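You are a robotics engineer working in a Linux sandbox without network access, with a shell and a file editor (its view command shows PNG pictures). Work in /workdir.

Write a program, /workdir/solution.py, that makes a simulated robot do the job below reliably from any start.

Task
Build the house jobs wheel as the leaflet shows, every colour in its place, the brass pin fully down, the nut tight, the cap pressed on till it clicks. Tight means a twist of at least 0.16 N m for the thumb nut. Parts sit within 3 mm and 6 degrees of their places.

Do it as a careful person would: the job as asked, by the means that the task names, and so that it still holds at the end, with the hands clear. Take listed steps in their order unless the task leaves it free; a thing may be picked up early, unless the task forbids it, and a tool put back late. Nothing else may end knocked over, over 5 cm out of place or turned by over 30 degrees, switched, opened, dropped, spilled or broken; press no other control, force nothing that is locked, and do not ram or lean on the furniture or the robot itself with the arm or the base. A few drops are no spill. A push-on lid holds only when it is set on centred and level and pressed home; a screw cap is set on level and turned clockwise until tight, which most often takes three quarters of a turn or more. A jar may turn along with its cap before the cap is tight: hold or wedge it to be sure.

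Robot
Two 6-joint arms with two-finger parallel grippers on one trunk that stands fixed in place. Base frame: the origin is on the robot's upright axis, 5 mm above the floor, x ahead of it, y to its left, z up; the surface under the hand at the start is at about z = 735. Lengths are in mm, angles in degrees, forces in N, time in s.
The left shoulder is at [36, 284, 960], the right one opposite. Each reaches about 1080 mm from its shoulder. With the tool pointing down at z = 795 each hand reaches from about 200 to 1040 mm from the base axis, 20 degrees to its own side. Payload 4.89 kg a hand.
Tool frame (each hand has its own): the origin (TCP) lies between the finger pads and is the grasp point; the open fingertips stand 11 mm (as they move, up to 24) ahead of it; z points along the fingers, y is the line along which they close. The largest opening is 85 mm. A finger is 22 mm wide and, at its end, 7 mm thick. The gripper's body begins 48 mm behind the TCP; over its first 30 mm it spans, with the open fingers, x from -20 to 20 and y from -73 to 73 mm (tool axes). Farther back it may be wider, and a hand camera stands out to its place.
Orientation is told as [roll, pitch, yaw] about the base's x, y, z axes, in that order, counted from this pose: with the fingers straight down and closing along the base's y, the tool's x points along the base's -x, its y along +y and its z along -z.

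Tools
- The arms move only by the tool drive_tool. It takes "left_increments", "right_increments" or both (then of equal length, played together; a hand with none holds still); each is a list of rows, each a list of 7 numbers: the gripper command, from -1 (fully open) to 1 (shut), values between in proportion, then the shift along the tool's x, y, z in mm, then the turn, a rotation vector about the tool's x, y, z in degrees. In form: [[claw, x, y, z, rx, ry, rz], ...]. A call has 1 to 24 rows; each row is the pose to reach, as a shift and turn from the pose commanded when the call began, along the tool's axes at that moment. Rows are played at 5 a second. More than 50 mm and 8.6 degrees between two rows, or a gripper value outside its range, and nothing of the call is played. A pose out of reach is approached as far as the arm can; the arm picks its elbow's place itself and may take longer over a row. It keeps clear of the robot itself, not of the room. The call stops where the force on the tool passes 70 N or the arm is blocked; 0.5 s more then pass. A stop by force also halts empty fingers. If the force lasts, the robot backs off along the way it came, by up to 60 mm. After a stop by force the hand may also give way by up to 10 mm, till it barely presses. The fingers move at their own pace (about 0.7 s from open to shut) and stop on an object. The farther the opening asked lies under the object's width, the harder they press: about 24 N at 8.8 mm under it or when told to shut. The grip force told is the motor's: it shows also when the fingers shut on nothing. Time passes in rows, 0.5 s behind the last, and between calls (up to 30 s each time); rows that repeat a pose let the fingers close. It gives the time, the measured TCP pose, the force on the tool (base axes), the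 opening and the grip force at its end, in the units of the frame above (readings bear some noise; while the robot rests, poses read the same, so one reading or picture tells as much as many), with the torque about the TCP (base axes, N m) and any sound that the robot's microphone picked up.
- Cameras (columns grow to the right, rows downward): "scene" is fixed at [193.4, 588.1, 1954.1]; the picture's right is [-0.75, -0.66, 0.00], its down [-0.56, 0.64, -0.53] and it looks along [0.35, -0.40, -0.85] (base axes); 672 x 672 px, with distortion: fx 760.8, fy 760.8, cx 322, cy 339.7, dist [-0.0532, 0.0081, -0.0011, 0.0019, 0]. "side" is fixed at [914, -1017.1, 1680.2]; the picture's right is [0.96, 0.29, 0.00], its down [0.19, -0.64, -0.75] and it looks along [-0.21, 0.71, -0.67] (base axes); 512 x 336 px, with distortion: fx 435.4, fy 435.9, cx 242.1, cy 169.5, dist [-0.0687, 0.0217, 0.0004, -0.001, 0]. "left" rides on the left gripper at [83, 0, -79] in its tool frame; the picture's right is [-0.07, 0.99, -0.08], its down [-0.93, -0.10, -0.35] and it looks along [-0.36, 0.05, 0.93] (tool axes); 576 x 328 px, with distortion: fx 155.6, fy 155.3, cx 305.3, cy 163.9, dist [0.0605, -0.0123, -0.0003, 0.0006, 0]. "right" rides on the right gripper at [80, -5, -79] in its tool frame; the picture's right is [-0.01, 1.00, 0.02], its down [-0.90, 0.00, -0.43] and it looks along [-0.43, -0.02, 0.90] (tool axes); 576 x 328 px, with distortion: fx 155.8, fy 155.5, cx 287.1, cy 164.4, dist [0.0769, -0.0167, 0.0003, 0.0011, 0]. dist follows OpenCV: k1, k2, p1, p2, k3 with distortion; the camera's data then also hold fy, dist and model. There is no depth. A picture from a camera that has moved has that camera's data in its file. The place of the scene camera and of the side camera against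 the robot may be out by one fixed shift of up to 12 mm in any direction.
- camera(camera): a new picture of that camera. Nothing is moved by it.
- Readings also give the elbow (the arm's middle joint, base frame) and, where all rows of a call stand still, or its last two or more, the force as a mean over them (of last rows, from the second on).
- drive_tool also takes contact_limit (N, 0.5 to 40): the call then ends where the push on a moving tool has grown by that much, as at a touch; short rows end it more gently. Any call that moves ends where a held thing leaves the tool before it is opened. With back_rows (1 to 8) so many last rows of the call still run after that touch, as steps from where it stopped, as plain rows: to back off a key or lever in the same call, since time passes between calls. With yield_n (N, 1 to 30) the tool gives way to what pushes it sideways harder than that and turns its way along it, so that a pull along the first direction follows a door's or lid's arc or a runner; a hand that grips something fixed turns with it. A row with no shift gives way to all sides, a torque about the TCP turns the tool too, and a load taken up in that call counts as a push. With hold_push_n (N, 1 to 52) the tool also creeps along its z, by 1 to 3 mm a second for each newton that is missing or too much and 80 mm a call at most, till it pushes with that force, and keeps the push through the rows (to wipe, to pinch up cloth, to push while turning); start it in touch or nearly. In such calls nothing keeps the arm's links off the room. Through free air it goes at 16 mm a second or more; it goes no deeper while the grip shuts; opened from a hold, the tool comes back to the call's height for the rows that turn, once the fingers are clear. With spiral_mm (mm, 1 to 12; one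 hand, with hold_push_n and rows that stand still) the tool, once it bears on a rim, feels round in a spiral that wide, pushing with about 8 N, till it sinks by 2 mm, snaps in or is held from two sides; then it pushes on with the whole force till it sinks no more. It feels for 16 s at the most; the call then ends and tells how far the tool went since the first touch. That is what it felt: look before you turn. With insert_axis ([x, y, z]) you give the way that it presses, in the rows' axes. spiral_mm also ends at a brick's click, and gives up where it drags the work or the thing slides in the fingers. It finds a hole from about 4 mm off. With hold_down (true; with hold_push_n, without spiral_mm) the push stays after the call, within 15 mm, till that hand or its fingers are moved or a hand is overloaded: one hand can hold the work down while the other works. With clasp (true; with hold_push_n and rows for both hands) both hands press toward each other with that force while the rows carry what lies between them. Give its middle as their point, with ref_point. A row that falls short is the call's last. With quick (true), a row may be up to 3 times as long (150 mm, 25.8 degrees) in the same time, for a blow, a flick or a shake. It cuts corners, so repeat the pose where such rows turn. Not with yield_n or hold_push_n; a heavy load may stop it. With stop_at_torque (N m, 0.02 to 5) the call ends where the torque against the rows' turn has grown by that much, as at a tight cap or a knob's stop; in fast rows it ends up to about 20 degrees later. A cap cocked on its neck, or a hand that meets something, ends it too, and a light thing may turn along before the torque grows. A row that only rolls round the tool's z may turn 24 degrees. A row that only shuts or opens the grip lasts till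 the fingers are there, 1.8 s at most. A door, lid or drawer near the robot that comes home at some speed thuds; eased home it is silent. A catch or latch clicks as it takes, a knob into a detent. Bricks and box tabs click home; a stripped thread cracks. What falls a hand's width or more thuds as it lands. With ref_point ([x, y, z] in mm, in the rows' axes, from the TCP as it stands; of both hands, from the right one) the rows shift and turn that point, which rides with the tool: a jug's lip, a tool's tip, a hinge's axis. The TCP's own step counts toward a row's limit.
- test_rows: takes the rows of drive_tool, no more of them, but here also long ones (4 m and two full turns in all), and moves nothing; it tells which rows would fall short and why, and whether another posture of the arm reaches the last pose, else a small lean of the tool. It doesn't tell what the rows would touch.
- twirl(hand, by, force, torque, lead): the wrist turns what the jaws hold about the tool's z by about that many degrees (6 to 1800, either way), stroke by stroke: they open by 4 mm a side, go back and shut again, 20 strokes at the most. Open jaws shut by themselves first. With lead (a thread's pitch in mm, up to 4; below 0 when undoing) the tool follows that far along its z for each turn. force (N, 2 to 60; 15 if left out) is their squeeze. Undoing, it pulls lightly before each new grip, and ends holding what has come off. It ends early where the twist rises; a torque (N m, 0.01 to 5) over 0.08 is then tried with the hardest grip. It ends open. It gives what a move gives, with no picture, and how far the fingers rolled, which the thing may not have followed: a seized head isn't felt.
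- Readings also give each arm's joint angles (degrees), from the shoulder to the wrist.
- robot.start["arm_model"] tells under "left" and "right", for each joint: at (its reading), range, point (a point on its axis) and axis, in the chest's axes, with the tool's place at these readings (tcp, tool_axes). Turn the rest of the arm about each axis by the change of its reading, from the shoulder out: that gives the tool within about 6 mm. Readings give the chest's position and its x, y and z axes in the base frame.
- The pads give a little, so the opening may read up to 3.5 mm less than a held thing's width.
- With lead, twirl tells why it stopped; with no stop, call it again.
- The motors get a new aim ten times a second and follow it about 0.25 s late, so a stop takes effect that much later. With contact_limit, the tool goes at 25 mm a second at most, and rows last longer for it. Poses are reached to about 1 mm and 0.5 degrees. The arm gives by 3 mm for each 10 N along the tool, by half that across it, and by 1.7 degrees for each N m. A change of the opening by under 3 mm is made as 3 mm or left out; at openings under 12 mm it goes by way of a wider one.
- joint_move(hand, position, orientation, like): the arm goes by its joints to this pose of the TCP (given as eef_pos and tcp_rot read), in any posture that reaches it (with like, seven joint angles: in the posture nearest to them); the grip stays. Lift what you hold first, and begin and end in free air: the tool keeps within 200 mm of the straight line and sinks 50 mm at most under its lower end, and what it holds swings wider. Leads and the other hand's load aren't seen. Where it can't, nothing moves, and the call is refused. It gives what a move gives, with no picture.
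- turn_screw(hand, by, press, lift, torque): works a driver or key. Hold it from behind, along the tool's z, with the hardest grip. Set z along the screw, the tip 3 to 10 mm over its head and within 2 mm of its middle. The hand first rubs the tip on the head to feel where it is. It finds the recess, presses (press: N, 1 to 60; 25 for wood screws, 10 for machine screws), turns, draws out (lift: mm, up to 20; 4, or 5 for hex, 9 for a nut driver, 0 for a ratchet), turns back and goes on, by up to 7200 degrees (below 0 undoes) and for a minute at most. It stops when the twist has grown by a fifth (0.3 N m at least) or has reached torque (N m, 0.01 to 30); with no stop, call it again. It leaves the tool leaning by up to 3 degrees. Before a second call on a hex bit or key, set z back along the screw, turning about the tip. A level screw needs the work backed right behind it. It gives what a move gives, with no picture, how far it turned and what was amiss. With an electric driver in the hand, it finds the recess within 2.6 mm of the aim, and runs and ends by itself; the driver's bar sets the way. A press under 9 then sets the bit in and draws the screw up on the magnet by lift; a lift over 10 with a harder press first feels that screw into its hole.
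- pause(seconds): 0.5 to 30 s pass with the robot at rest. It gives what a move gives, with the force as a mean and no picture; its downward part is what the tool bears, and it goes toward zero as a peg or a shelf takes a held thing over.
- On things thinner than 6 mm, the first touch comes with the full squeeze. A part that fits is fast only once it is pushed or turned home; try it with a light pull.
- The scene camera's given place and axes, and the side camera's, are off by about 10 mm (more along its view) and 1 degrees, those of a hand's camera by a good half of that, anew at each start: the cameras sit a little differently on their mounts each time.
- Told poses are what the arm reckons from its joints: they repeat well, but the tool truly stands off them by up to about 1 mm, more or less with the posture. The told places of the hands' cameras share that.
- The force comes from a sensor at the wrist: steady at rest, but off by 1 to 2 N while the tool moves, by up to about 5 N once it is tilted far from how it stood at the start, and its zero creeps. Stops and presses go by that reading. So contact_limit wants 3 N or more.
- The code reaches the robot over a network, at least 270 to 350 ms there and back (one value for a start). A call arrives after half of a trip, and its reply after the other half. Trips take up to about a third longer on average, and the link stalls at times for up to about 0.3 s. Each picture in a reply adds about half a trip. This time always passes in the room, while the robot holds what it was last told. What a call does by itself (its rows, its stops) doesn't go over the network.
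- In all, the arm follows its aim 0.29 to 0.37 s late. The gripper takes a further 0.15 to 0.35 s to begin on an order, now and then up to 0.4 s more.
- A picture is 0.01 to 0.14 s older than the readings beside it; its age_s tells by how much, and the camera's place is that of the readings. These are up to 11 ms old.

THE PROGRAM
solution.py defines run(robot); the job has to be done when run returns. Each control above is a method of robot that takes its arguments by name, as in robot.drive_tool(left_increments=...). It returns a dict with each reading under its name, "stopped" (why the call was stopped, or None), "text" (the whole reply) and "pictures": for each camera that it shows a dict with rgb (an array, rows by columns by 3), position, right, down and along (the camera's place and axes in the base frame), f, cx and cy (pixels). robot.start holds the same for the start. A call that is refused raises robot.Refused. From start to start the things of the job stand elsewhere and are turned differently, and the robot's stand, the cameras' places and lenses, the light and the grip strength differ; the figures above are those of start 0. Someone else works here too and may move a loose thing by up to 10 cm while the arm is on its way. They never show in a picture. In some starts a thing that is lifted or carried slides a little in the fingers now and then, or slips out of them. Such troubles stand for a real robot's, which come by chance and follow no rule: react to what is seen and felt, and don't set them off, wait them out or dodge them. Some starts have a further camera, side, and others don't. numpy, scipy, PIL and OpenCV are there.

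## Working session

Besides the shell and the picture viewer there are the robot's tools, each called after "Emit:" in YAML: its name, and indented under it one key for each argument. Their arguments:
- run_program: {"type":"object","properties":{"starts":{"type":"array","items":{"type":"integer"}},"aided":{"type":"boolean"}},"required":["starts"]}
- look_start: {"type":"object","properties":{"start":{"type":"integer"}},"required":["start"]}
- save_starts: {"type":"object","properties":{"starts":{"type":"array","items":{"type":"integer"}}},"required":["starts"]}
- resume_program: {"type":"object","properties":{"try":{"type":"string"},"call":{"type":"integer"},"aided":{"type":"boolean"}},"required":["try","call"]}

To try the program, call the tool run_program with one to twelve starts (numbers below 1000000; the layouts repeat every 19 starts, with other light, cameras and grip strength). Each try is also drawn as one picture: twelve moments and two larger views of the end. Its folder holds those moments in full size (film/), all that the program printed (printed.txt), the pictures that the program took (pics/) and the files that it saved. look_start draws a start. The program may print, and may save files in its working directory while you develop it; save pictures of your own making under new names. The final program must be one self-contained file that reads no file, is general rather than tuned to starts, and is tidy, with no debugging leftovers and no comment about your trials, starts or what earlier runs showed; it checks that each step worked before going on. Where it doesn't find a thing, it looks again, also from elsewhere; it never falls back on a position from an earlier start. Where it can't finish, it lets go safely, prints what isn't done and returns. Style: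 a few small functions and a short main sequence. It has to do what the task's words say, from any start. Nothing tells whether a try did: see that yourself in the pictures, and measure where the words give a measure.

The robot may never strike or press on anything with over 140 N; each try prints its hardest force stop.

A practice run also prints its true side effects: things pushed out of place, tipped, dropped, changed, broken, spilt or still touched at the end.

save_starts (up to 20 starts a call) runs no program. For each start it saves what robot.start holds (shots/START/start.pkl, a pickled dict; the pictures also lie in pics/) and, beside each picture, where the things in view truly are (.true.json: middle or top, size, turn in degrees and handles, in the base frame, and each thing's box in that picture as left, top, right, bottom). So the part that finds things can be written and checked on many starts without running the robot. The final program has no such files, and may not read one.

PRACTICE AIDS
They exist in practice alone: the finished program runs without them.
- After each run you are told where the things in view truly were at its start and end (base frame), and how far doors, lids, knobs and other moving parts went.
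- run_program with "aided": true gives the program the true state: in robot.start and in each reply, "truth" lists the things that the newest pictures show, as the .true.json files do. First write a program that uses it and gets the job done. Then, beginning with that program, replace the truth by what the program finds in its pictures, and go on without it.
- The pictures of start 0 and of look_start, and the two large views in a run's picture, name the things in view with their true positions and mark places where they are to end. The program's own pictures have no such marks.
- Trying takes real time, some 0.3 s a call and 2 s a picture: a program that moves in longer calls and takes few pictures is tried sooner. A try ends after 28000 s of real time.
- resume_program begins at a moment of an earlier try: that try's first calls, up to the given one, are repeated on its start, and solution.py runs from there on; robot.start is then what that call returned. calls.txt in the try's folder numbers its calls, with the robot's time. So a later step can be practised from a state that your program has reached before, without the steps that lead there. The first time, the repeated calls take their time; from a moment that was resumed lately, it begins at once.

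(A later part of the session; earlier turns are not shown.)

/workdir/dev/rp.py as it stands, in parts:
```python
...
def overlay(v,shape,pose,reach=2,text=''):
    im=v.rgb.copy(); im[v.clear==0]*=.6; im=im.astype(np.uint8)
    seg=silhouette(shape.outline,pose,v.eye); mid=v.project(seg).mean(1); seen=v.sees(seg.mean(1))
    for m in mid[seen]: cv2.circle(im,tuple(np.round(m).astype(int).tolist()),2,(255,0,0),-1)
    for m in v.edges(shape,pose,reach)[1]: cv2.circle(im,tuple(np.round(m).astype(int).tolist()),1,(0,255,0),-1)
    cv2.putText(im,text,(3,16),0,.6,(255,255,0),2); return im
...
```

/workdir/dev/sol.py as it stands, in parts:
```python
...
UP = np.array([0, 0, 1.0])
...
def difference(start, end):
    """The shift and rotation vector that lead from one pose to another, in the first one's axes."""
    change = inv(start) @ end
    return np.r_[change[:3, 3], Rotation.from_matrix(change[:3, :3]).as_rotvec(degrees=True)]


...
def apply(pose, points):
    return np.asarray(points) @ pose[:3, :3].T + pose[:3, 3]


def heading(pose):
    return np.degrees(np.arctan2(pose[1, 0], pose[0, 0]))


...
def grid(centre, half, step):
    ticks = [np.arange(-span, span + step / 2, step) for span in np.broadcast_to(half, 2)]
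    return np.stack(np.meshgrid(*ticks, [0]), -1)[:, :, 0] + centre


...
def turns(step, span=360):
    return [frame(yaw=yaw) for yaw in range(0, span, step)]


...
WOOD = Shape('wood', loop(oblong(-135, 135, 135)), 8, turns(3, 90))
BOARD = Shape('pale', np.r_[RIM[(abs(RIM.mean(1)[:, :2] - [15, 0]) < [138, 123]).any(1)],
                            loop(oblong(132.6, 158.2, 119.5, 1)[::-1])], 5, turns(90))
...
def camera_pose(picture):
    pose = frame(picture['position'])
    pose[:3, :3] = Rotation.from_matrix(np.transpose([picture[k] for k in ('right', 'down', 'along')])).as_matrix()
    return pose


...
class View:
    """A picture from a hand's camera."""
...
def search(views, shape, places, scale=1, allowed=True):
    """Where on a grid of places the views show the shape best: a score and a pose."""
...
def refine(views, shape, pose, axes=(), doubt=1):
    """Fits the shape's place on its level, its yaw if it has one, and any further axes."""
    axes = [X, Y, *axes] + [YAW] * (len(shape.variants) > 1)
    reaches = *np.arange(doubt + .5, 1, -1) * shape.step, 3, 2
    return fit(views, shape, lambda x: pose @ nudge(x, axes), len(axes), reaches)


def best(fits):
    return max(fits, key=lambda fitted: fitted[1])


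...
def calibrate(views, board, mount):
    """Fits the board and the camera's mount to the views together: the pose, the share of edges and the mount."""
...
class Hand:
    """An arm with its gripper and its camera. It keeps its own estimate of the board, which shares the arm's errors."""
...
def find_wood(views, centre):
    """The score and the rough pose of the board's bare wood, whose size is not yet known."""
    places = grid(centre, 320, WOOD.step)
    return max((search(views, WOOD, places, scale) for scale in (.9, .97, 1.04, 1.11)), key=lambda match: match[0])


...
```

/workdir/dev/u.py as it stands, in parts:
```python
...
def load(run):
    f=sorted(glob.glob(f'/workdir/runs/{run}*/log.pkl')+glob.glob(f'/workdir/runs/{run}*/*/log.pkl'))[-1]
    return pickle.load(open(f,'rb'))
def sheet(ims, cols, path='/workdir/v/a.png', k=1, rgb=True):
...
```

View /workdir/v/r1.png

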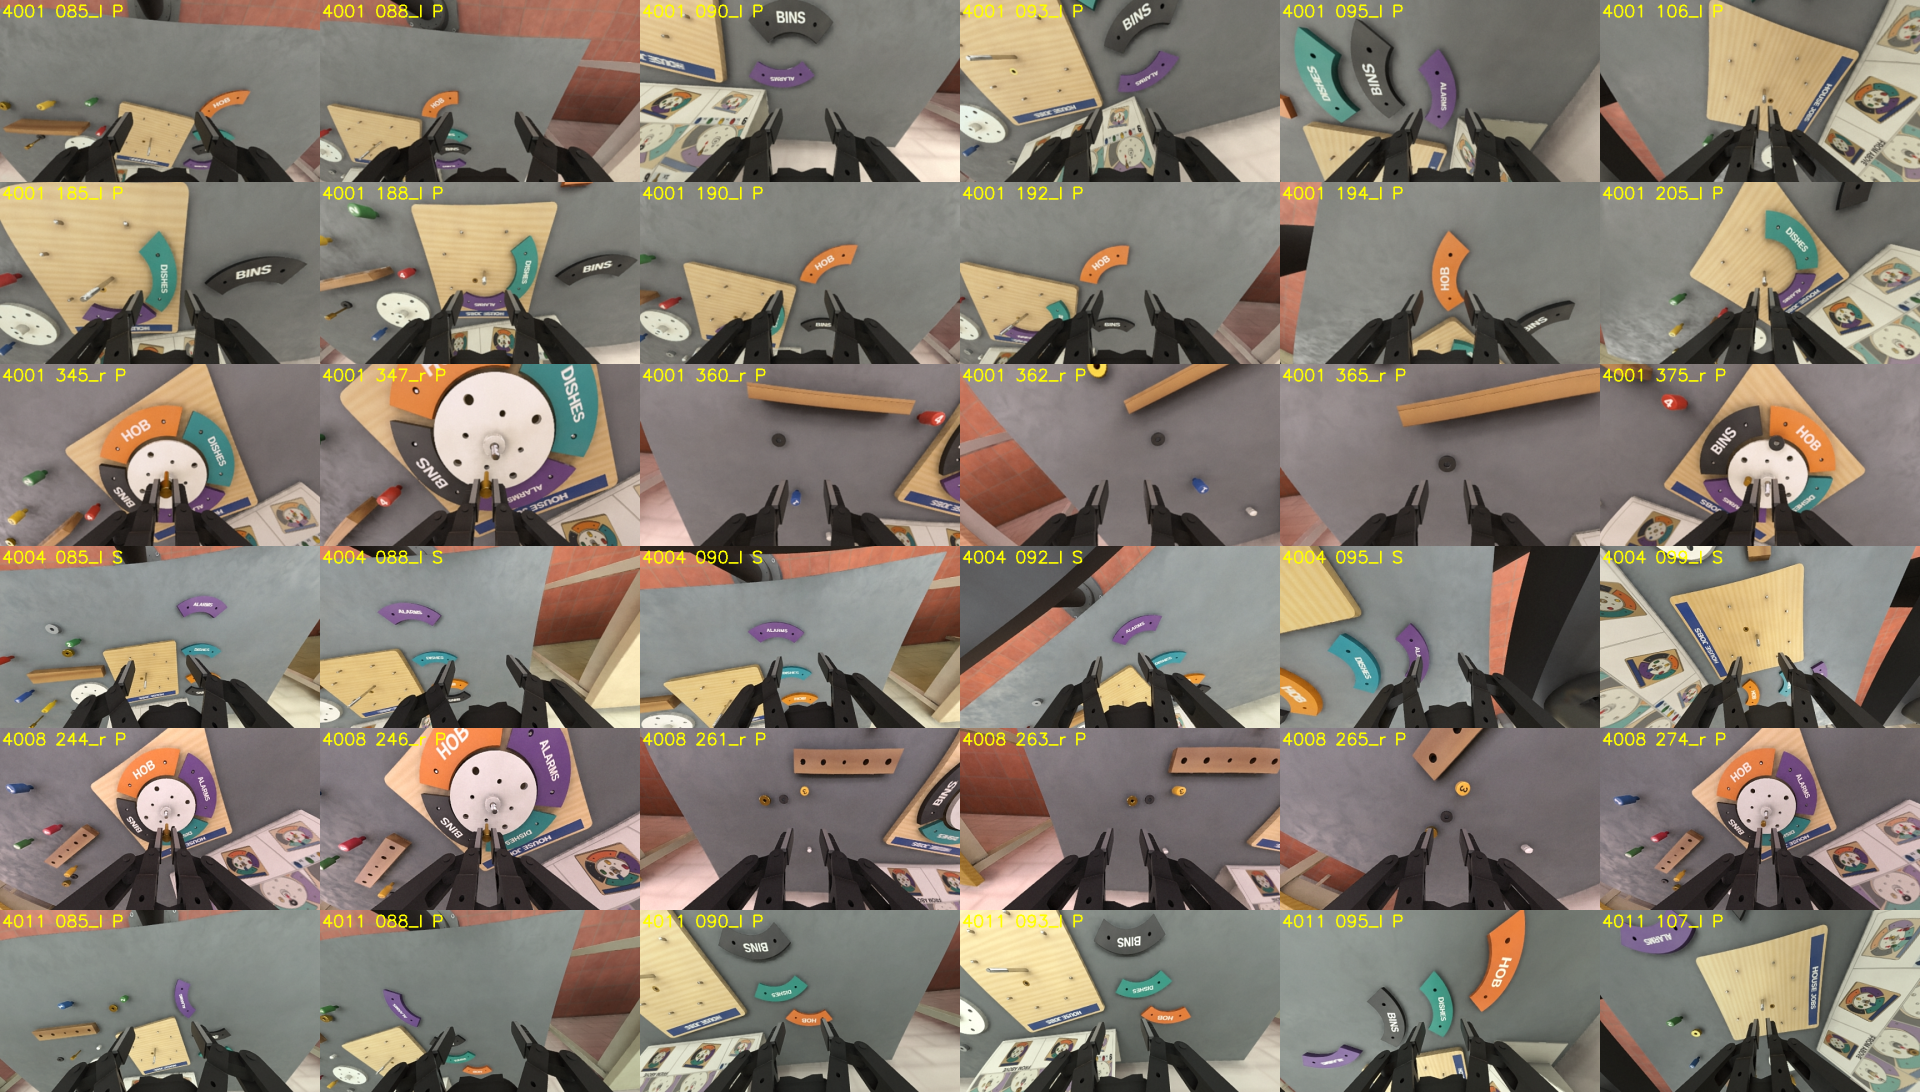

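View /workdir/v/r2.png

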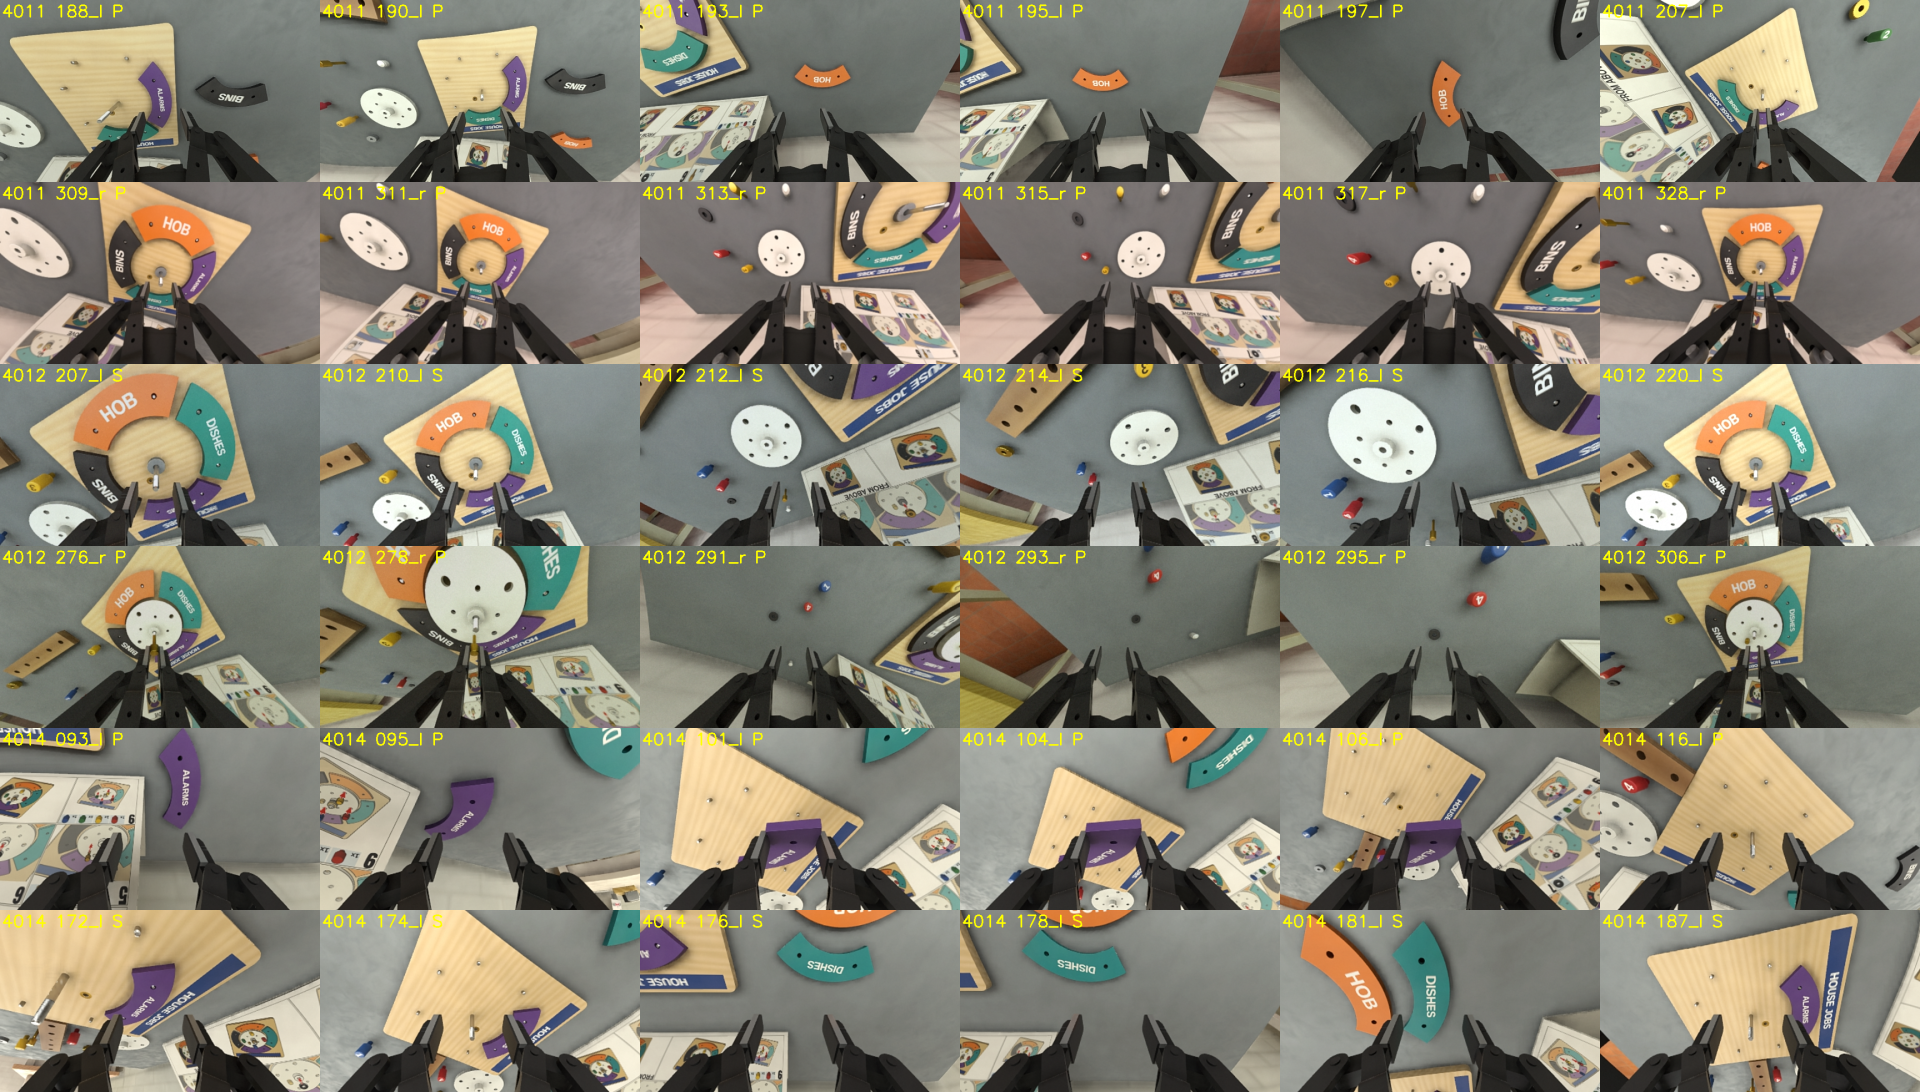

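View /workdir/v/r3.png

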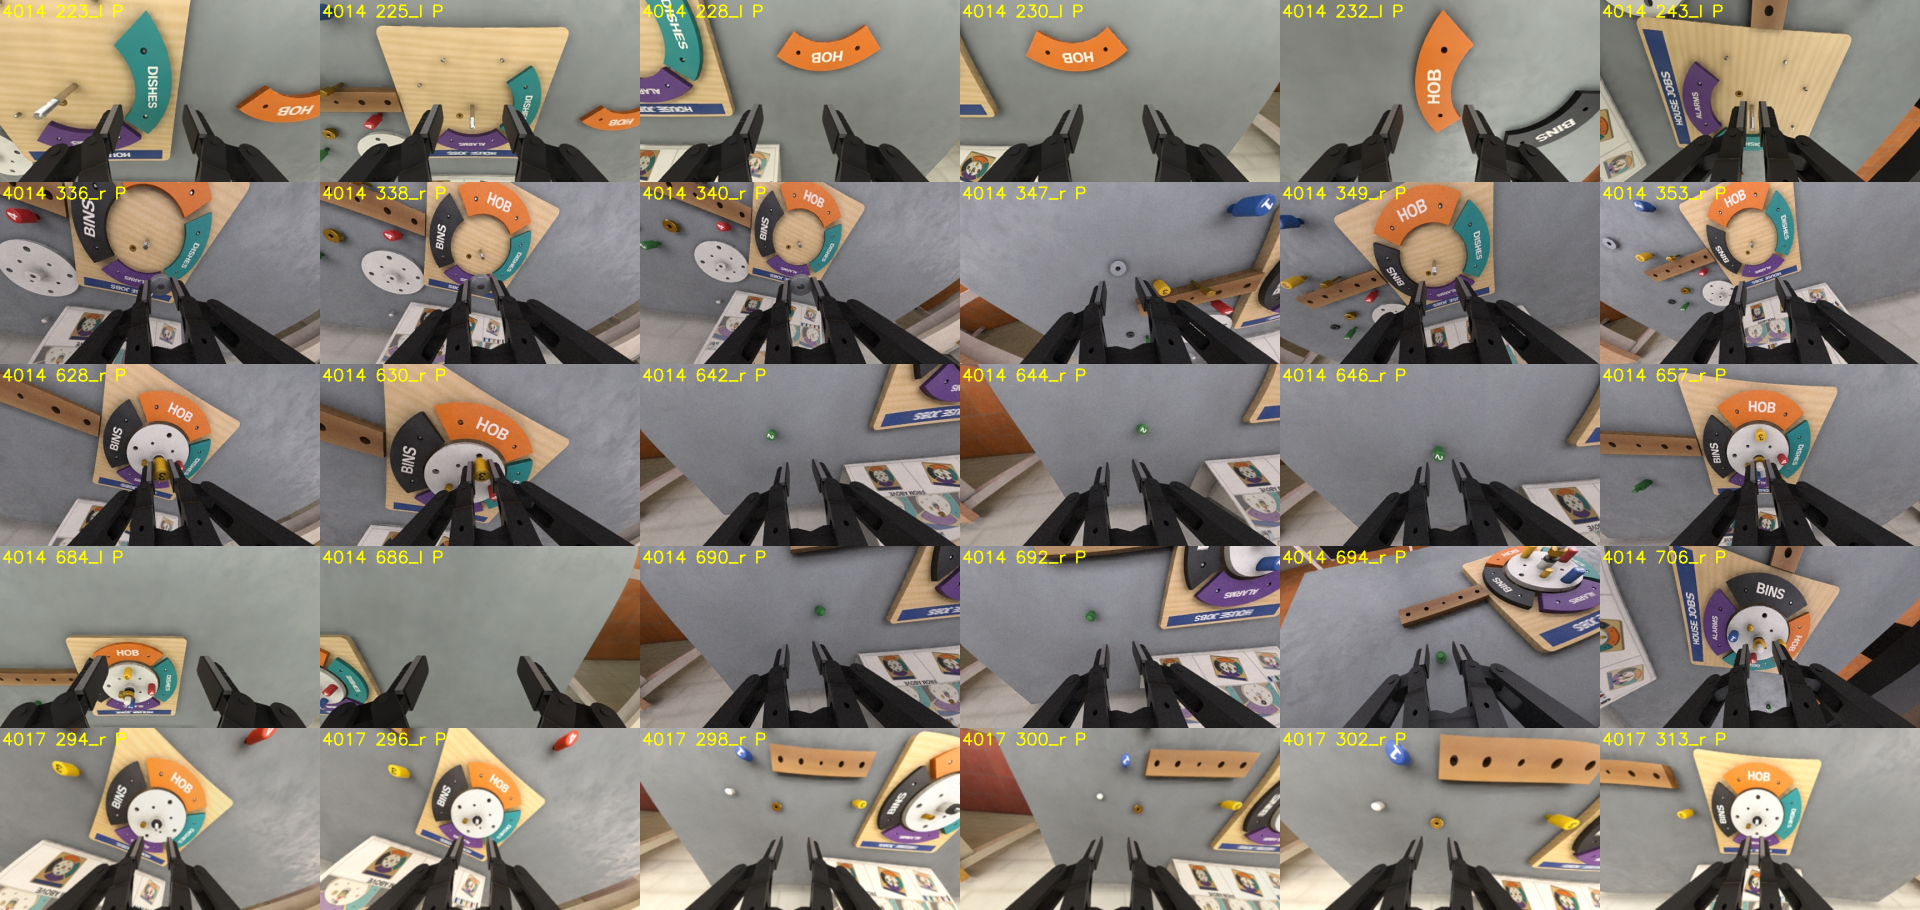

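```bash
cd /workdir; ls runs | grep ^036; d=$(ls -d runs/036*4014); ls $d; sed -n 1,120p $d/calls.txt | cut -c1-200; ls dev | tr '\n' ' '; cat dev/u.py
```

```text
036_start4001
036_start4002
036_start4004
036_start4005
036_start4007
036_start4008
036_start4009
036_start4011
036_start4012
036_start4014
036_start4016
036_start4017
calls.txt
film
film.png
pics
printed.txt
solution.py
1 2.7 s drive_tool
2 5.4 s drive_tool
3 5.7 s camera
4 8.9 s drive_tool
5 9.2 s camera
6 13.4 s drive_tool
7 13.7 s camera
8 16.3 s drive_tool
9 16.6 s camera
10 20.8 s drive_tool
11 21.1 s camera
12 24.4 s drive_tool
13 24.8 s camera
14 27.3 s drive_tool
15 27.6 s camera
16 31.0 s drive_tool
17 31.3 s camera
18 33.9 s drive_tool
19 34.2 s camera
20 46.6 s drive_tool
21 46.9 s camera
22 52.5 s drive_tool
23 52.8 s camera
24 56.2 s drive_tool
25 56.5 s camera
26 59.3 s drive_tool
27 59.6 s camera
28 62.0 s drive_tool
29 62.3 s camera
30 64.6 s drive_tool
31 65.0 s camera
32 67.7 s drive_tool
33 68.0 s camera
34 70.4 s drive_tool
35 70.7 s camera
36 73.8 s drive_tool
37 74.2 s camera
38 76.3 s drive_tool
39 79.9 s drive_tool
40 80.2 s camera
41 83.1 s drive_tool
42 83.4 s camera
43 87.6 s drive_tool
44 87.9 s camera
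45 90.5 s drive_tool
46 90.8 s camera
47 94.5 s drive_tool
48 94.9 s camera
49 97.4 s drive_tool
50 97.7 s camera
51 100.1 s drive_tool
52 100.4 s camera
53 103.8 s drive_tool
54 104.1 s camera
55 106.7 s drive_tool
56 107.0 s camera
57 118.5 s drive_tool
58 118.8 s camera
59 121.6 s drive_tool
60 121.9 s camera
61 124.2 s drive_tool
62 124.5 s camera
63 126.9 s drive_tool
64 127.2 s camera
65 130.0 s drive_tool
66 130.3 s camera
67 132.8 s drive_tool
68 133.1 s camera
69 136.4 s drive_tool
70 136.8 s camera
71 142.4 s drive_tool
72 142.7 s camera
73 145.9 s drive_tool
74 146.2 s camera
75 151.1 s drive_tool
76 151.4 s camera
77 153.1 s drive_tool
78 156.5 s drive_tool
79 159.2 s drive_tool
80 164.6 s drive_tool
81 164.9 s camera
82 166.8 s drive_tool
83 167.1 s camera
84 169.4 s drive_tool
85 169.7 s camera
86 171.4 s drive_tool
87 177.1 s drive_tool
88 179.7 s drive_tool
89 181.3 s drive_tool
90 182.8 s drive_tool
91 183.2 s camera
92 187.8 s drive_tool
93 188.1 s camera
94 190.9 s drive_tool
95 191.2 s camera
96 193.9 s drive_tool
97 194.2 s camera
98 196.6 s drive_tool
99 196.9 s camera
100 198.9 s drive_tool
101 199.2 s camera
102 202.0 s drive_tool
103 202.3 s camera
104 204.8 s drive_tool
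105 205.1 s camera
106 208.3 s drive_tool
107 208.6 s camera
108 210.6 s drive_tool
109 214.6 s drive_tool
110 214.9 s camera
111 217.7 s drive_tool
112 218.0 s camera
113 220.3 s drive_tool
114 220.7 s camera
115 223.0 s drive_tool
116 223.3 s camera
117 226.1 s drive_tool
118 226.4 s camera
119 228.8 s drive_tool
120 229.1 s camera
base0.py brass.pkl cal.pkl cap_test.py ck.py core.py core2.py dr.py e1.py e10.py e2.py e3.py e4.py e5.py e50.py e51.py e52.py e53.py e54.py e55.py e56.py e6.py e60.py e61.py e62.py e63.py e64.py e65.py e66.py e67.py e68.py e7.py e8.py e9.py ed.py fin.py final_a.py final_b.py final_c.py fit0.py flip_test.py inhand.pkl lg.sh lie_test.py mk.sh mkskip.py nut_test.py o0.txt o1.txt o2.txt pv.py rp.py skip_test.py sm.py sol.py sol_old.py sol_v1.py sol_v10.py sol_v2.py sol_v3.py sol_v4.py sol_v5.py sol_v6.py sol_v7.py sol_v8.py sol_v9.py st.sh t1.py t10.py t11.py t12.py t13.py t14.py t15.py t16.py t17.py t2.py t20.py t21.py t22.py t23.py t24.py t25.py t26.py t27.py t28.py t29.py t3.py t30.py t31.py t32.py t33.py t34.py t35.py t4.py t40.py t41.py t42.py t43.py t44.py t45.py t46.py t47.py t48.py t49.py t5.py t50.py t51.py t52.py t53.py t6.py t60.py t61.py t62.py t63.py t64.py t65.py t66.py t67.py t68.py t69.py t7.py t70.py t71.py t72.py t73.py t8.py t80.py t81.py t82.py t83.py t84.py t85.py t86.py t87.py t88.py t89.py t9.py t90.py t95.py tail.py tc.py u.py up_test.py import pickle, cv2, numpy as np, glob
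def load(run):
    f=sorted(glob.glob(f'/workdir/runs/{run}*/log.pkl')+glob.glob(f'/workdir/runs/{run}*/*/log.pkl'))[-1]
    return pickle.load(open(f,'rb'))
def sheet(ims, cols, path='/workdir/v/a.png', k=1, rgb=True):
    ims=[cv2.resize(np.ascontiguousarray(i),None,fx=k,fy=k,interpolation=cv2.INTER_CUBIC if k>1 else cv2.INTER_AREA) if k!=1 else i for i in ims]
    ims=[np.dstack([i]*3) if i.ndim==2 else i for i in ims]
    h=max(i.shape[0] for i in ims); w=max(i.shape[1] for i in ims)
    rows=(len(ims)+cols-1)//cols
    S=np.zeros((rows*h,cols*w,3),np.uint8)
    for n,i in enumerate(ims):
        S[n//cols*h:n//cols*h+i.shape[0], n%cols*w:n%cols*w+i.shape[1]]=np.clip(i,0,255)
    cv2.imwrite(path,S[:,:,::-1] if rgb else S)
def proj(p,X):
    X=np.asarray(X,float); A=np.array([p['right'],p['down'],p['along']]); c=(X-p['position'])@A.T
    x,y=c[...,0]/c[...,2],c[...,1]/c[...,2]; k1,k2,p1,p2,_=p['dist']; r=x*x+y*y; g=1+k1*r+k2*r*r
    return np.stack([p['cx']+p['f']*(x*g+2*p1*x*y+p2*(r+2*x*x)), p['cy']+p['fy']*(y*g+p1*(r+2*y*y)+2*p2*x*y)],-1)
def facing(p,X,half=25,k=6):
    X=np.array(X,float); d=X-p['position']; d/=np.linalg.norm(d); u=np.cross(d,[0,0,1]); u/=np.linalg.norm(u); v=np.cross(d,u)
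    g=np.arange(-half*k,half*k)/k
    P=X+g[None,:,None]*u+g[:,None,None]*v
    m=proj(p,P).astype(np.float32)
    im=cv2.remap(p['rgb'],m,None,cv2.INTER_CUBIC)
    cv2.putText(im,'%d'%np.degrees(np.arcsin(-d[2])),(3,14),0,.5,(255,255,0),1)
    return im
```

```bash
cd /workdir/dev; cat rp.py; cat t90.py; cat fin.py; cat ck.py | head -60
```

```text
import sys,pickle,importlib.util,numpy as np,cv2,glob,time,re
np.set_printoptions(precision=2,suppress=True,linewidth=170)
import sol
from sol import *
from u import sheet
class Run:
    """views of a recorded run, with the calibration redone offline"""
    def __init__(s,name):
        s.dir=glob.glob('/workdir/runs/'+name)[0]; s.start,s.calls=pickle.load(open(s.dir+'/calls.pkl','rb')); s.log=open(s.dir+'/log.txt').read().split('\n')
        s.hands={d:Hand(s,d) for d in('left','right')}; num=lambda l:[float(x) for x in re.findall(r'-?\d+\.?\d*',l)]
        for l in s.log:
            if ' calibrated ' in l:
                x=num(l); h=s.hands[s.calls[int(x[0])-1][1]['camera']]
                if x[3]>.8: h.board=frame(x[4:7],x[7])@nudge([100*x[8]-100],[SCALE]); h.mount=h.told_mount@nudge(x[9:15]); h.table=x[6]-14*x[8]
            if ' leaflet 0' in l:
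                x=num(l)[-6:]
                for h in s.hands.values(): h.leaflet=frame(x[:3],x[3])@nudge([x[4]/4.4-100],[SCALE])
    def pics(s,a=1,b=9999): return [i+1 for i,c in enumerate(s.calls) if c[0]=='camera' and a<=i+1<=b]
    def view(s,n):
        name,k,r=s.calls[n-1]; side=k['camera']; h=s.hands[side]; p=dict(r['pictures'][side]); p['rgb']=cv2.imdecode(p['rgb'],1)
        w=[c[2][side+'_gripper_width'] for c in s.calls[:n] if c[0]!='camera'][-1]
        v=View(p,camera_pose(p)@inv(h.told_mount),h.mount,w,h.table,h.leaflet); v.truth=r.get('truth'); v.h=h; v.n=n; return v
    def sheet(s,ns,cols=3,k=.9,path='/workdir/v/a.png'):
        ims=[]
        for n in ns:
            im=s.view(n).rgb.astype(np.uint8); cv2.putText(im,str(n),(3,16),0,.6,(255,255,0),2); ims.append(im)
        sheet(ims,cols,path,k)
def show(v,seg,half=None,size=220,text=''):
    uv=v.project(seg); c=(uv.min((0,1))+uv.max((0,1)))/2; half=half or np.ptp(uv,axis=(0,1)).max()*.75+4
    s=size/2/half; g=(np.arange(size)-size/2)/s
    im=np.nan_to_num(v.pixels(np.stack(np.meshgrid(g,g),-1)+c)).clip(0,255).astype(np.uint8)
    for m,ok in zip((uv.mean(1)-c)*s+size/2,v.sees(seg.mean(1))): cv2.circle(im,tuple(np.round(m).astype(int).tolist()),1,(255,0,255) if ok else (0,120,255),-1)
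    cv2.putText(im,text,(3,14),0,.42,(255,255,0),1); return im
def overlay(v,shape,pose,reach=2,text=''):
    im=v.rgb.copy(); im[v.clear==0]*=.6; im=im.astype(np.uint8)
    seg=silhouette(shape.outline,pose,v.eye); mid=v.project(seg).mean(1); seen=v.sees(seg.mean(1))
    for m in mid[seen]: cv2.circle(im,tuple(np.round(m).astype(int).tolist()),2,(255,0,0),-1)
    for m in v.edges(shape,pose,reach)[1]: cv2.circle(im,tuple(np.round(m).astype(int).tolist()),1,(0,255,0),-1)
    cv2.putText(im,text,(3,16),0,.6,(255,255,0),2); return im
def zoom(v,shape,pose,reach=2,text='',size=220,half=None):
    seg=silhouette(shape.outline,pose,v.eye); uv=v.project(seg); c=(uv.min((0,1))+uv.max((0,1)))/2; half=half or np.ptp(uv,axis=(0,1)).max()*.75+4
    im=show(v,seg,half,size,text); s=size/2/half
    for m in (v.edges(shape,pose,reach)[1]-c)*s+size/2: cv2.circle(im,tuple(np.round(m).astype(int).tolist()),1,(0,255,0),-1)
    return im
def nums(l): return [float(a) for a in re.findall(r'-?\d+\.?\d*',l)]
from rp import *
import os,sys
# rough scores of each shape in the first surveys, and identify at the close look
for d in sorted(sum((glob.glob('/workdir/runs/'+g) for g in sys.argv[1:]),[])):
    d=os.path.basename(d); r=Run(d)
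    a=[int(nums(l)[0]) for l in r.log if ' drawing ' in l][-1]; b=[int(nums(l)[0]) for l in r.log if ' calibrated ' in l][-1]
    V={'right':[r.view(n) for n in r.pics(a+1)[:7]],'left':[r.view(n) for n in r.pics(b+1)[:7]]}
    T={}
    for v in V['right']+V['left']:
        for t in v.truth or []: T.setdefault(t['name'],t)
    if not T: continue
    for v in V['right']+V['left']:
        for k,t in T.items():
            if 'plate' in k: v.hide(apply(frame(np.array(t['centre'])-4.5*UP,t['yaw']+90)@frame([10.3,0,0]),shell(PARTS['teal plate'].shapes[0],2).reshape(-1,3)))
    out=d
    for name,tn in(('spacer','spacer'),):
        part=PARTS[name]; B={}
        for s,h in r.hands.items():
            for score,pose,shape in matches(h,V[s],part,[690,270*h.sign,0],(440,490),(0,),[]):
                k=[x is shape for x in part.shapes].index(True)
                if score>B.get(k,(-1,))[0]: B[k]=(score,norm(pose[:2,3]-T[tn]['centre'][:2]),pose[:2,3])
        out+=f' | {name} t{T[tn]["tilt"]:.0f} '+' '.join('%.2f@%d'%B[k][:2] for k in sorted(B))
        l=[l for l in r.log if ' seek '+name in l]
        if l:
            x=nums(l[0]); n=int(x[0]); views=[r.view(m) for m in r.pics(n-4,n)[-2:]]; M=[]
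            sol.log=lambda *w: M.append('%.2f*%.2f'%(w[1],w[3])) if 'match' in w[0] else 0
            f=identify(views[0].h,views,part,np.array(x[3:6]),(0,),[]); out+=' -> '+' '.join(M)+' =%s'%(f and [s is f[0] for s in part.shapes].index(True))
    print(out,flush=True)
import re,ast
s=open('/workdir/dev/sol.py').read()
s=s[:s.index('\n\ndef log(*words)')]
s=''.join(l for l in s.splitlines(True) if not re.match(r'\s*(log|check)\(',l))
t=ast.parse(s); open('/workdir/solution.py','w').write(s)
print(len(s.splitlines()),'lines')
for i,l in enumerate(s.splitlines(),1):
    if len(l)>120: print(i,len(l),l)
loads={n.id for n in ast.walk(t) if isinstance(n,ast.Name) and isinstance(n.ctx,ast.Load)}|{n.attr for n in ast.walk(t) if isinstance(n,ast.Attribute) and isinstance(n.ctx,ast.Load)}
for f in ast.walk(t):
    if isinstance(f,ast.FunctionDef):
        if f.name not in loads and f.name not in('run','__init__'): print('unused function',f.name)
        L={n.id for n in ast.walk(f) if isinstance(n,ast.Name) and isinstance(n.ctx,ast.Load)}
        S={n.id for n in ast.walk(f) if isinstance(n,ast.Name) and isinstance(n.ctx,ast.Store)}|{a.arg for a in f.args.args}
        if S-L-{'_'}: print('unused in',f.name,S-L-{'_'})
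for n in t.body:
    if isinstance(n,ast.Assign):
        for m in ast.walk(n.targets[0]):
            if isinstance(m,ast.Name) and m.id not in loads: print('unused',m.id)
# ck.py runglob : end state from the last truths of an aided run
from rp import *
for d in sorted(glob.glob('/workdir/runs/'+sys.argv[1])):
    print(d,sorted(f.split('/')[-1] for f in glob.glob(d+'/*'))); break
```

```bash
cd /workdir/dev; cat > t96.py <<'E'
import glob,cv2,sys,numpy as np
from u import sheet
d=glob.glob('/workdir/runs/'+sys.argv[1])[0]
ims=[]
for n in sys.argv[3:]:
    f=glob.glob(d+'/pics/%03d_*.png'%int(n))[0]
    im=cv2.imread(f); cv2.putText(im,f.split('/')[-1][:5],(3,25),0,.8,(0,255,255),2); ims.append(im)
sheet(ims,int(sys.argv[2]),rgb=False)
E
ls ../runs/036*4014/pics/*.png | sed 's/.*\///' | tr '\n' ' ' | cut -c1-1500; echo;  ls ../runs/036*4009/pics/*.png | sed 's/.*\///' | tr '\n' ' ' | cut -c1-900;  python t96.py '036*4014' 3 101 104 106 336 338 340 349 351 353
```

```text
000_left.png 000_right.png 000_scene.png 000_side.png 004_right.png 006_right.png 009_right.png 011_right.png 014_right.png 016_right.png 019_right.png 021_right.png 024_right.png 027_right.png 030_right.png 032_right.png 035_right.png 037_right.png 040_right.png 042_right.png 045_right.png 047_right.png 051_left.png 054_left.png 056_left.png 059_left.png 061_left.png 064_left.png 066_left.png 069_left.png 071_left.png 074_left.png 076_left.png 078_left.png 081_left.png 083_left.png 085_left.png 088_left.png 090_left.png 093_left.png 095_left.png 101_left.png 104_left.png 106_left.png 113_left.png 116_left.png 118_left.png 120_left.png 122_left.png 125_left.png 127_left.png 129_left.png 131_left.png 135_right.png 137_right.png 139_right.png 142_right.png 144_right.png 146_right.png 148_right.png 152_left.png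 154_left.png 157_left.png 163_left.png 165_left.png 172_left.png 174_left.png 176_left.png 178_left.png 181_left.png 185_left.png 187_left.png 189_left.png 192_left.png 194_left.png 196_left.png 198_left.png 200_left.png 202_left.png 205_left.png 207_left.png 209_left.png 215_left.png 217_left.png 223_left.png 225_left.png 228_left.png 230_left.png 232_left.png 241_left.png 243_left.png 245_left.png 247_left.png 249_left.png 251_left.png 253_left.png 256_left.png 258_left.png 261_right.png 263_right.png 265_right.png 267_right.png 270_right.png 272_right.png 274_right.png 277_left.png 279_left.png 281_left.png 288_left.png 290_left.png 297_left.png 299_left.png 301_left.p

000_left.png 000_right.png 000_scene.png 000_side.png 004_right.png 006_right.png 009_right.png 011_right.png 014_right.png 016_right.png 019_right.png 021_right.png 024_right.png 027_right.png 030_right.png 032_right.png 035_right.png 037_right.png 040_right.png 042_right.png 045_right.png 047_right.png 051_left.png 054_left.png 056_left.png 059_left.png 061_left.png 064_left.png 066_left.png 069_left.png 071_left.png 074_left.png 076_left.png 079_left.png 081_left.png 084_left.png 086_left.png 088_left.png 091_left.png 093_left.png 096_left.png 098_left.png 100_left.png 103_left.png 105_left.png 107_left.png 110_left.png 112_left.png 114_left.png 116_left.png 123_left.png 125_left.png 132_left.png 134_left.png 136_left.png 139_left.png 141_left.png 147_left.png 149_left.png 156_left.png 158_left.png 161_left.png 163_left.png 165_left.png 172_left.png 174_left.png 181_left.png 183_left.
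```

View /workdir/v/a.png

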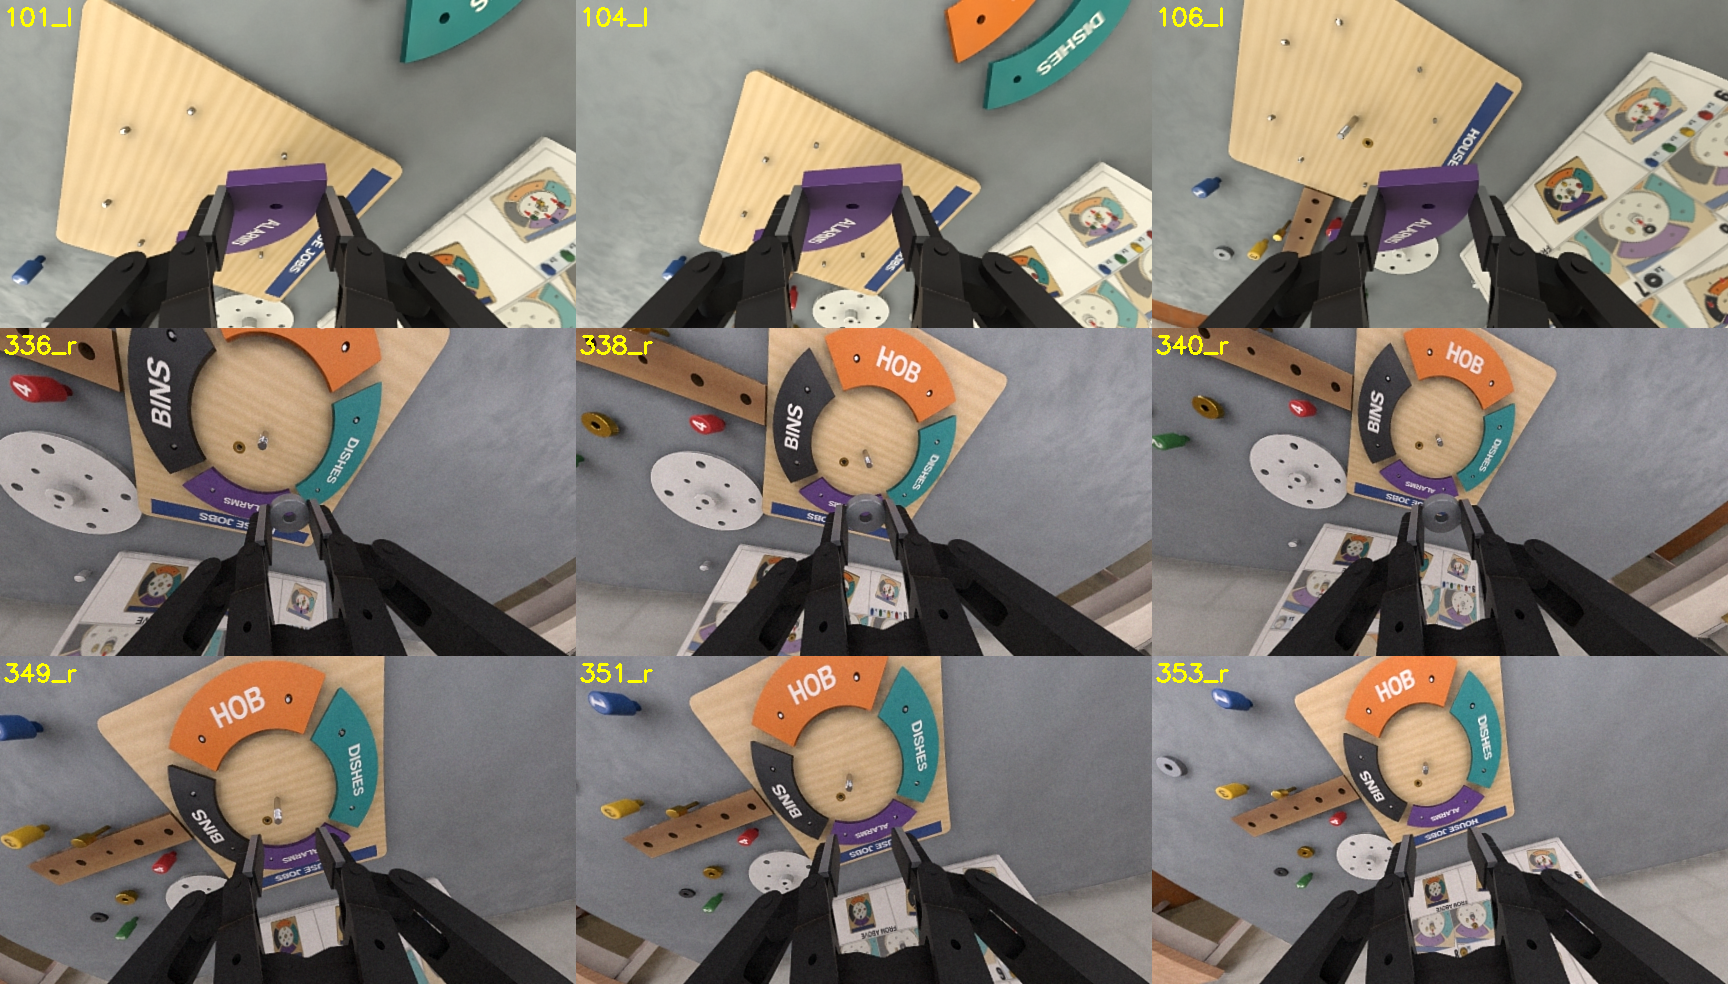

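```bash
cd /workdir/dev; cat > pr.py <<'E'
import glob,cv2,json,sys,numpy as np
np.set_printoptions(precision=2,suppress=True,linewidth=170)
import sol
from sol import *
from u import sheet
from rp import overlay,zoom,show
sol.log=lambda *a:0
class Pics:
    def __init__(s,name):
        s.dir=glob.glob('/workdir/runs/'+name)[0]
        s.told={};s.mount={};s.board={};s.table=737
        for side in('left','right'):
            p=s.pic(0,side)
            s.J=p
    def pic(s,n,side='*'):
        f=glob.glob(s.dir+'/pics/%03d_%s.png'%(n,side))[0]
        p=json.load(open(f[:-4]+'.json')); p['rgb']=cv2.imread(f)[:,:,::-1].copy(); p['side']=f.split('_')[-1][:-4]; return p
E
python -c "
from pr import *
r=Pics('036*4014')
for n in (0,101):
    p=r.pic(n,'left'); p.pop('rgb'); print(p)
"; ls ../shots | tr '\n' ' '
```

```text
{'position': [503.2, 149.3, 1164.8], 'right': [-0.0036, 1.0, 0.0047], 'down': [0.8682, 0.0008, 0.4962], 'along': [0.4962, 0.0058, -0.8682], 'f': 220.6, 'cx': 274.1, 'cy': 164.6, 'fy': 220.3, 'dist': [0.0857, -0.0394, 0.0003, 0.0005, 0], 'model': 'radial', 'age_s': 0.019, 'side': 'left'}
{'position': [561.0, 211.5, 953.1], 'right': [0.8824, 0.4702, 0.0157], 'down': [0.4022, -0.7712, 0.4935], 'along': [0.2441, -0.4292, -0.8696], 'f': 220.6, 'cx': 274.1, 'cy': 164.6, 'fy': 220.3, 'dist': [0.0857, -0.0394, 0.0003, 0.0005, 0], 'model': 'radial', 'age_s': 0.035, 'side': 'left'}
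0 1 10 11 12 13 14 15 16 17 18 19 2 20 2004 2010 21 22 23 24 25 26 27 28 29 3 30 31 32 33 34 35 36 37 4 5 53 6 7 8 9 
```

Emit:
save_starts:
  starts: [4014,4009,4017]

```text
shots/4014: start.pkl, pics/000_scene.true.json, pics/000_right.true.json, pics/000_left.true.json, pics/000_side.true.json
shots/4009: start.pkl, pics/000_scene.true.json, pics/000_right.true.json, pics/000_left.true.json, pics/000_side.true.json
shots/4017: start.pkl, pics/000_scene.true.json, pics/000_right.true.json, pics/000_left.true.json, pics/000_side.true.json
```

```bash
cd /workdir/dev; cat > pr.py <<'E'
import glob,cv2,json,sys,pickle,numpy as np
np.set_printoptions(precision=2,suppress=True,linewidth=170)
import sol
from sol import *
from u import sheet
from rp import overlay,zoom,show
sol.log=lambda *a:0
class Pics:
    def __init__(s,name):
        s.dir=glob.glob('/workdir/runs/'+name)[0]; s.no=s.dir.split('start')[-1]
        s.start=pickle.load(open('/workdir/shots/%s/start.pkl'%s.no,'rb'))
        s.hands={d:Hand(s,d) for d in('left','right')}
        s.ns=sorted(int(f.split('/')[-1][:3]) for f in glob.glob(s.dir+'/pics/*.png') if '/000_' not in f)
    def view(s,n,w=85):
        f=glob.glob(s.dir+'/pics/%03d_*.png'%n)[0]
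        p=json.load(open(f[:-4]+'.json')); p['rgb']=cv2.imread(f)[:,:,::-1].copy(); h=s.hands[f.split('_')[-1][:-4]]
        v=View(p,camera_pose(p)@inv(h.told_mount),h.mount,w,h.table,h.leaflet); v.h=h; return v
    def cal(s,n):
        i=s.ns.index(n); v=s.view(n); hand=v.h
        score,wood=find_wood([v],[680,0,hand.table+14]); views=[s.view(m) for m in s.ns[i+1:i+9]]
        _,wood=find_wood(views,wood[:3,3])
        board,share,mount=best(calibrate(views,wood@turn,hand.mount) for turn in turns(90))
        print(hand.side,'cal',round(share,2),board[:3,3],round(heading(board),1),round(norm(board[:3,0]),3),difference(hand.told_mount,mount))
        if share>.8: hand.board,hand.mount,hand.table=board,mount,apply(board,-14*UP)[Z]
E
cat > t97.py <<'E'
from pr import *
r=Pics('036*4014'); r.cal(4); r.cal(51)
for t in json.load(open('/workdir/shots/4014/pics/000_scene.true.json')): 
    if 'board' in t['name'] or 'holder' in t['name'] or 'wheel' in t['name']: print(t)
ims=[]
for n,w in ((101,46),(104,46),(106,46),(116,58),(336,30),(338,30),(340,30),(349,42),(351,42),(353,42)):
    view=r.view(n,w); hand=view.h
    board,share=refine([view],BOARD,hand.board)
    out=f'{n} share {share:.2f} {board[:3,3]} {heading(board):.1f}'
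    ims.append(overlay(view,BOARD,board,2,'%d %.2f'%(n,share)))
    if share>.8: hand.board=board
    else:
        score,wood=search([view],WOOD,grid(hand.board[:3,3],320,WOOD.step),hand.scale)
        out+=f' wood {score:.2f} {wood[:3,3]} {heading(wood):.1f}'
        if score>.1:
            wood=max((wood@turn for turn in turns(90)),key=lambda pose:pose[:3,X]@hand.board[:3,X])
            hand.board,sh=refine([view],BOARD,wood,doubt=2); out+=f' -> {sh:.2f} {hand.board[:3,3]} {heading(hand.board):.1f}'
    print(out)
sheet(ims,3)
E
python t97.py
```

```text
right cal 0.98 [638.83  73.63 746.8 ] -4.5 1.063 [ 0.98  5.52  6.08 -0.07  0.25  0.44]
left cal 0.94 [638.93  73.45 746.74] -4.5 1.063 [ 5.15  5.68  1.3   0.07  0.02 -0.17]Traceback (most recent call last):
  File "/workdir/dev/t97.py", line 4, in <module>
    if 'board' in t['name'] or 'holder' in t['name'] or 'wheel' in t['name']: print(t)
                  ~^^^^^^^^
TypeError: string indices must be integers, not 'str'
```

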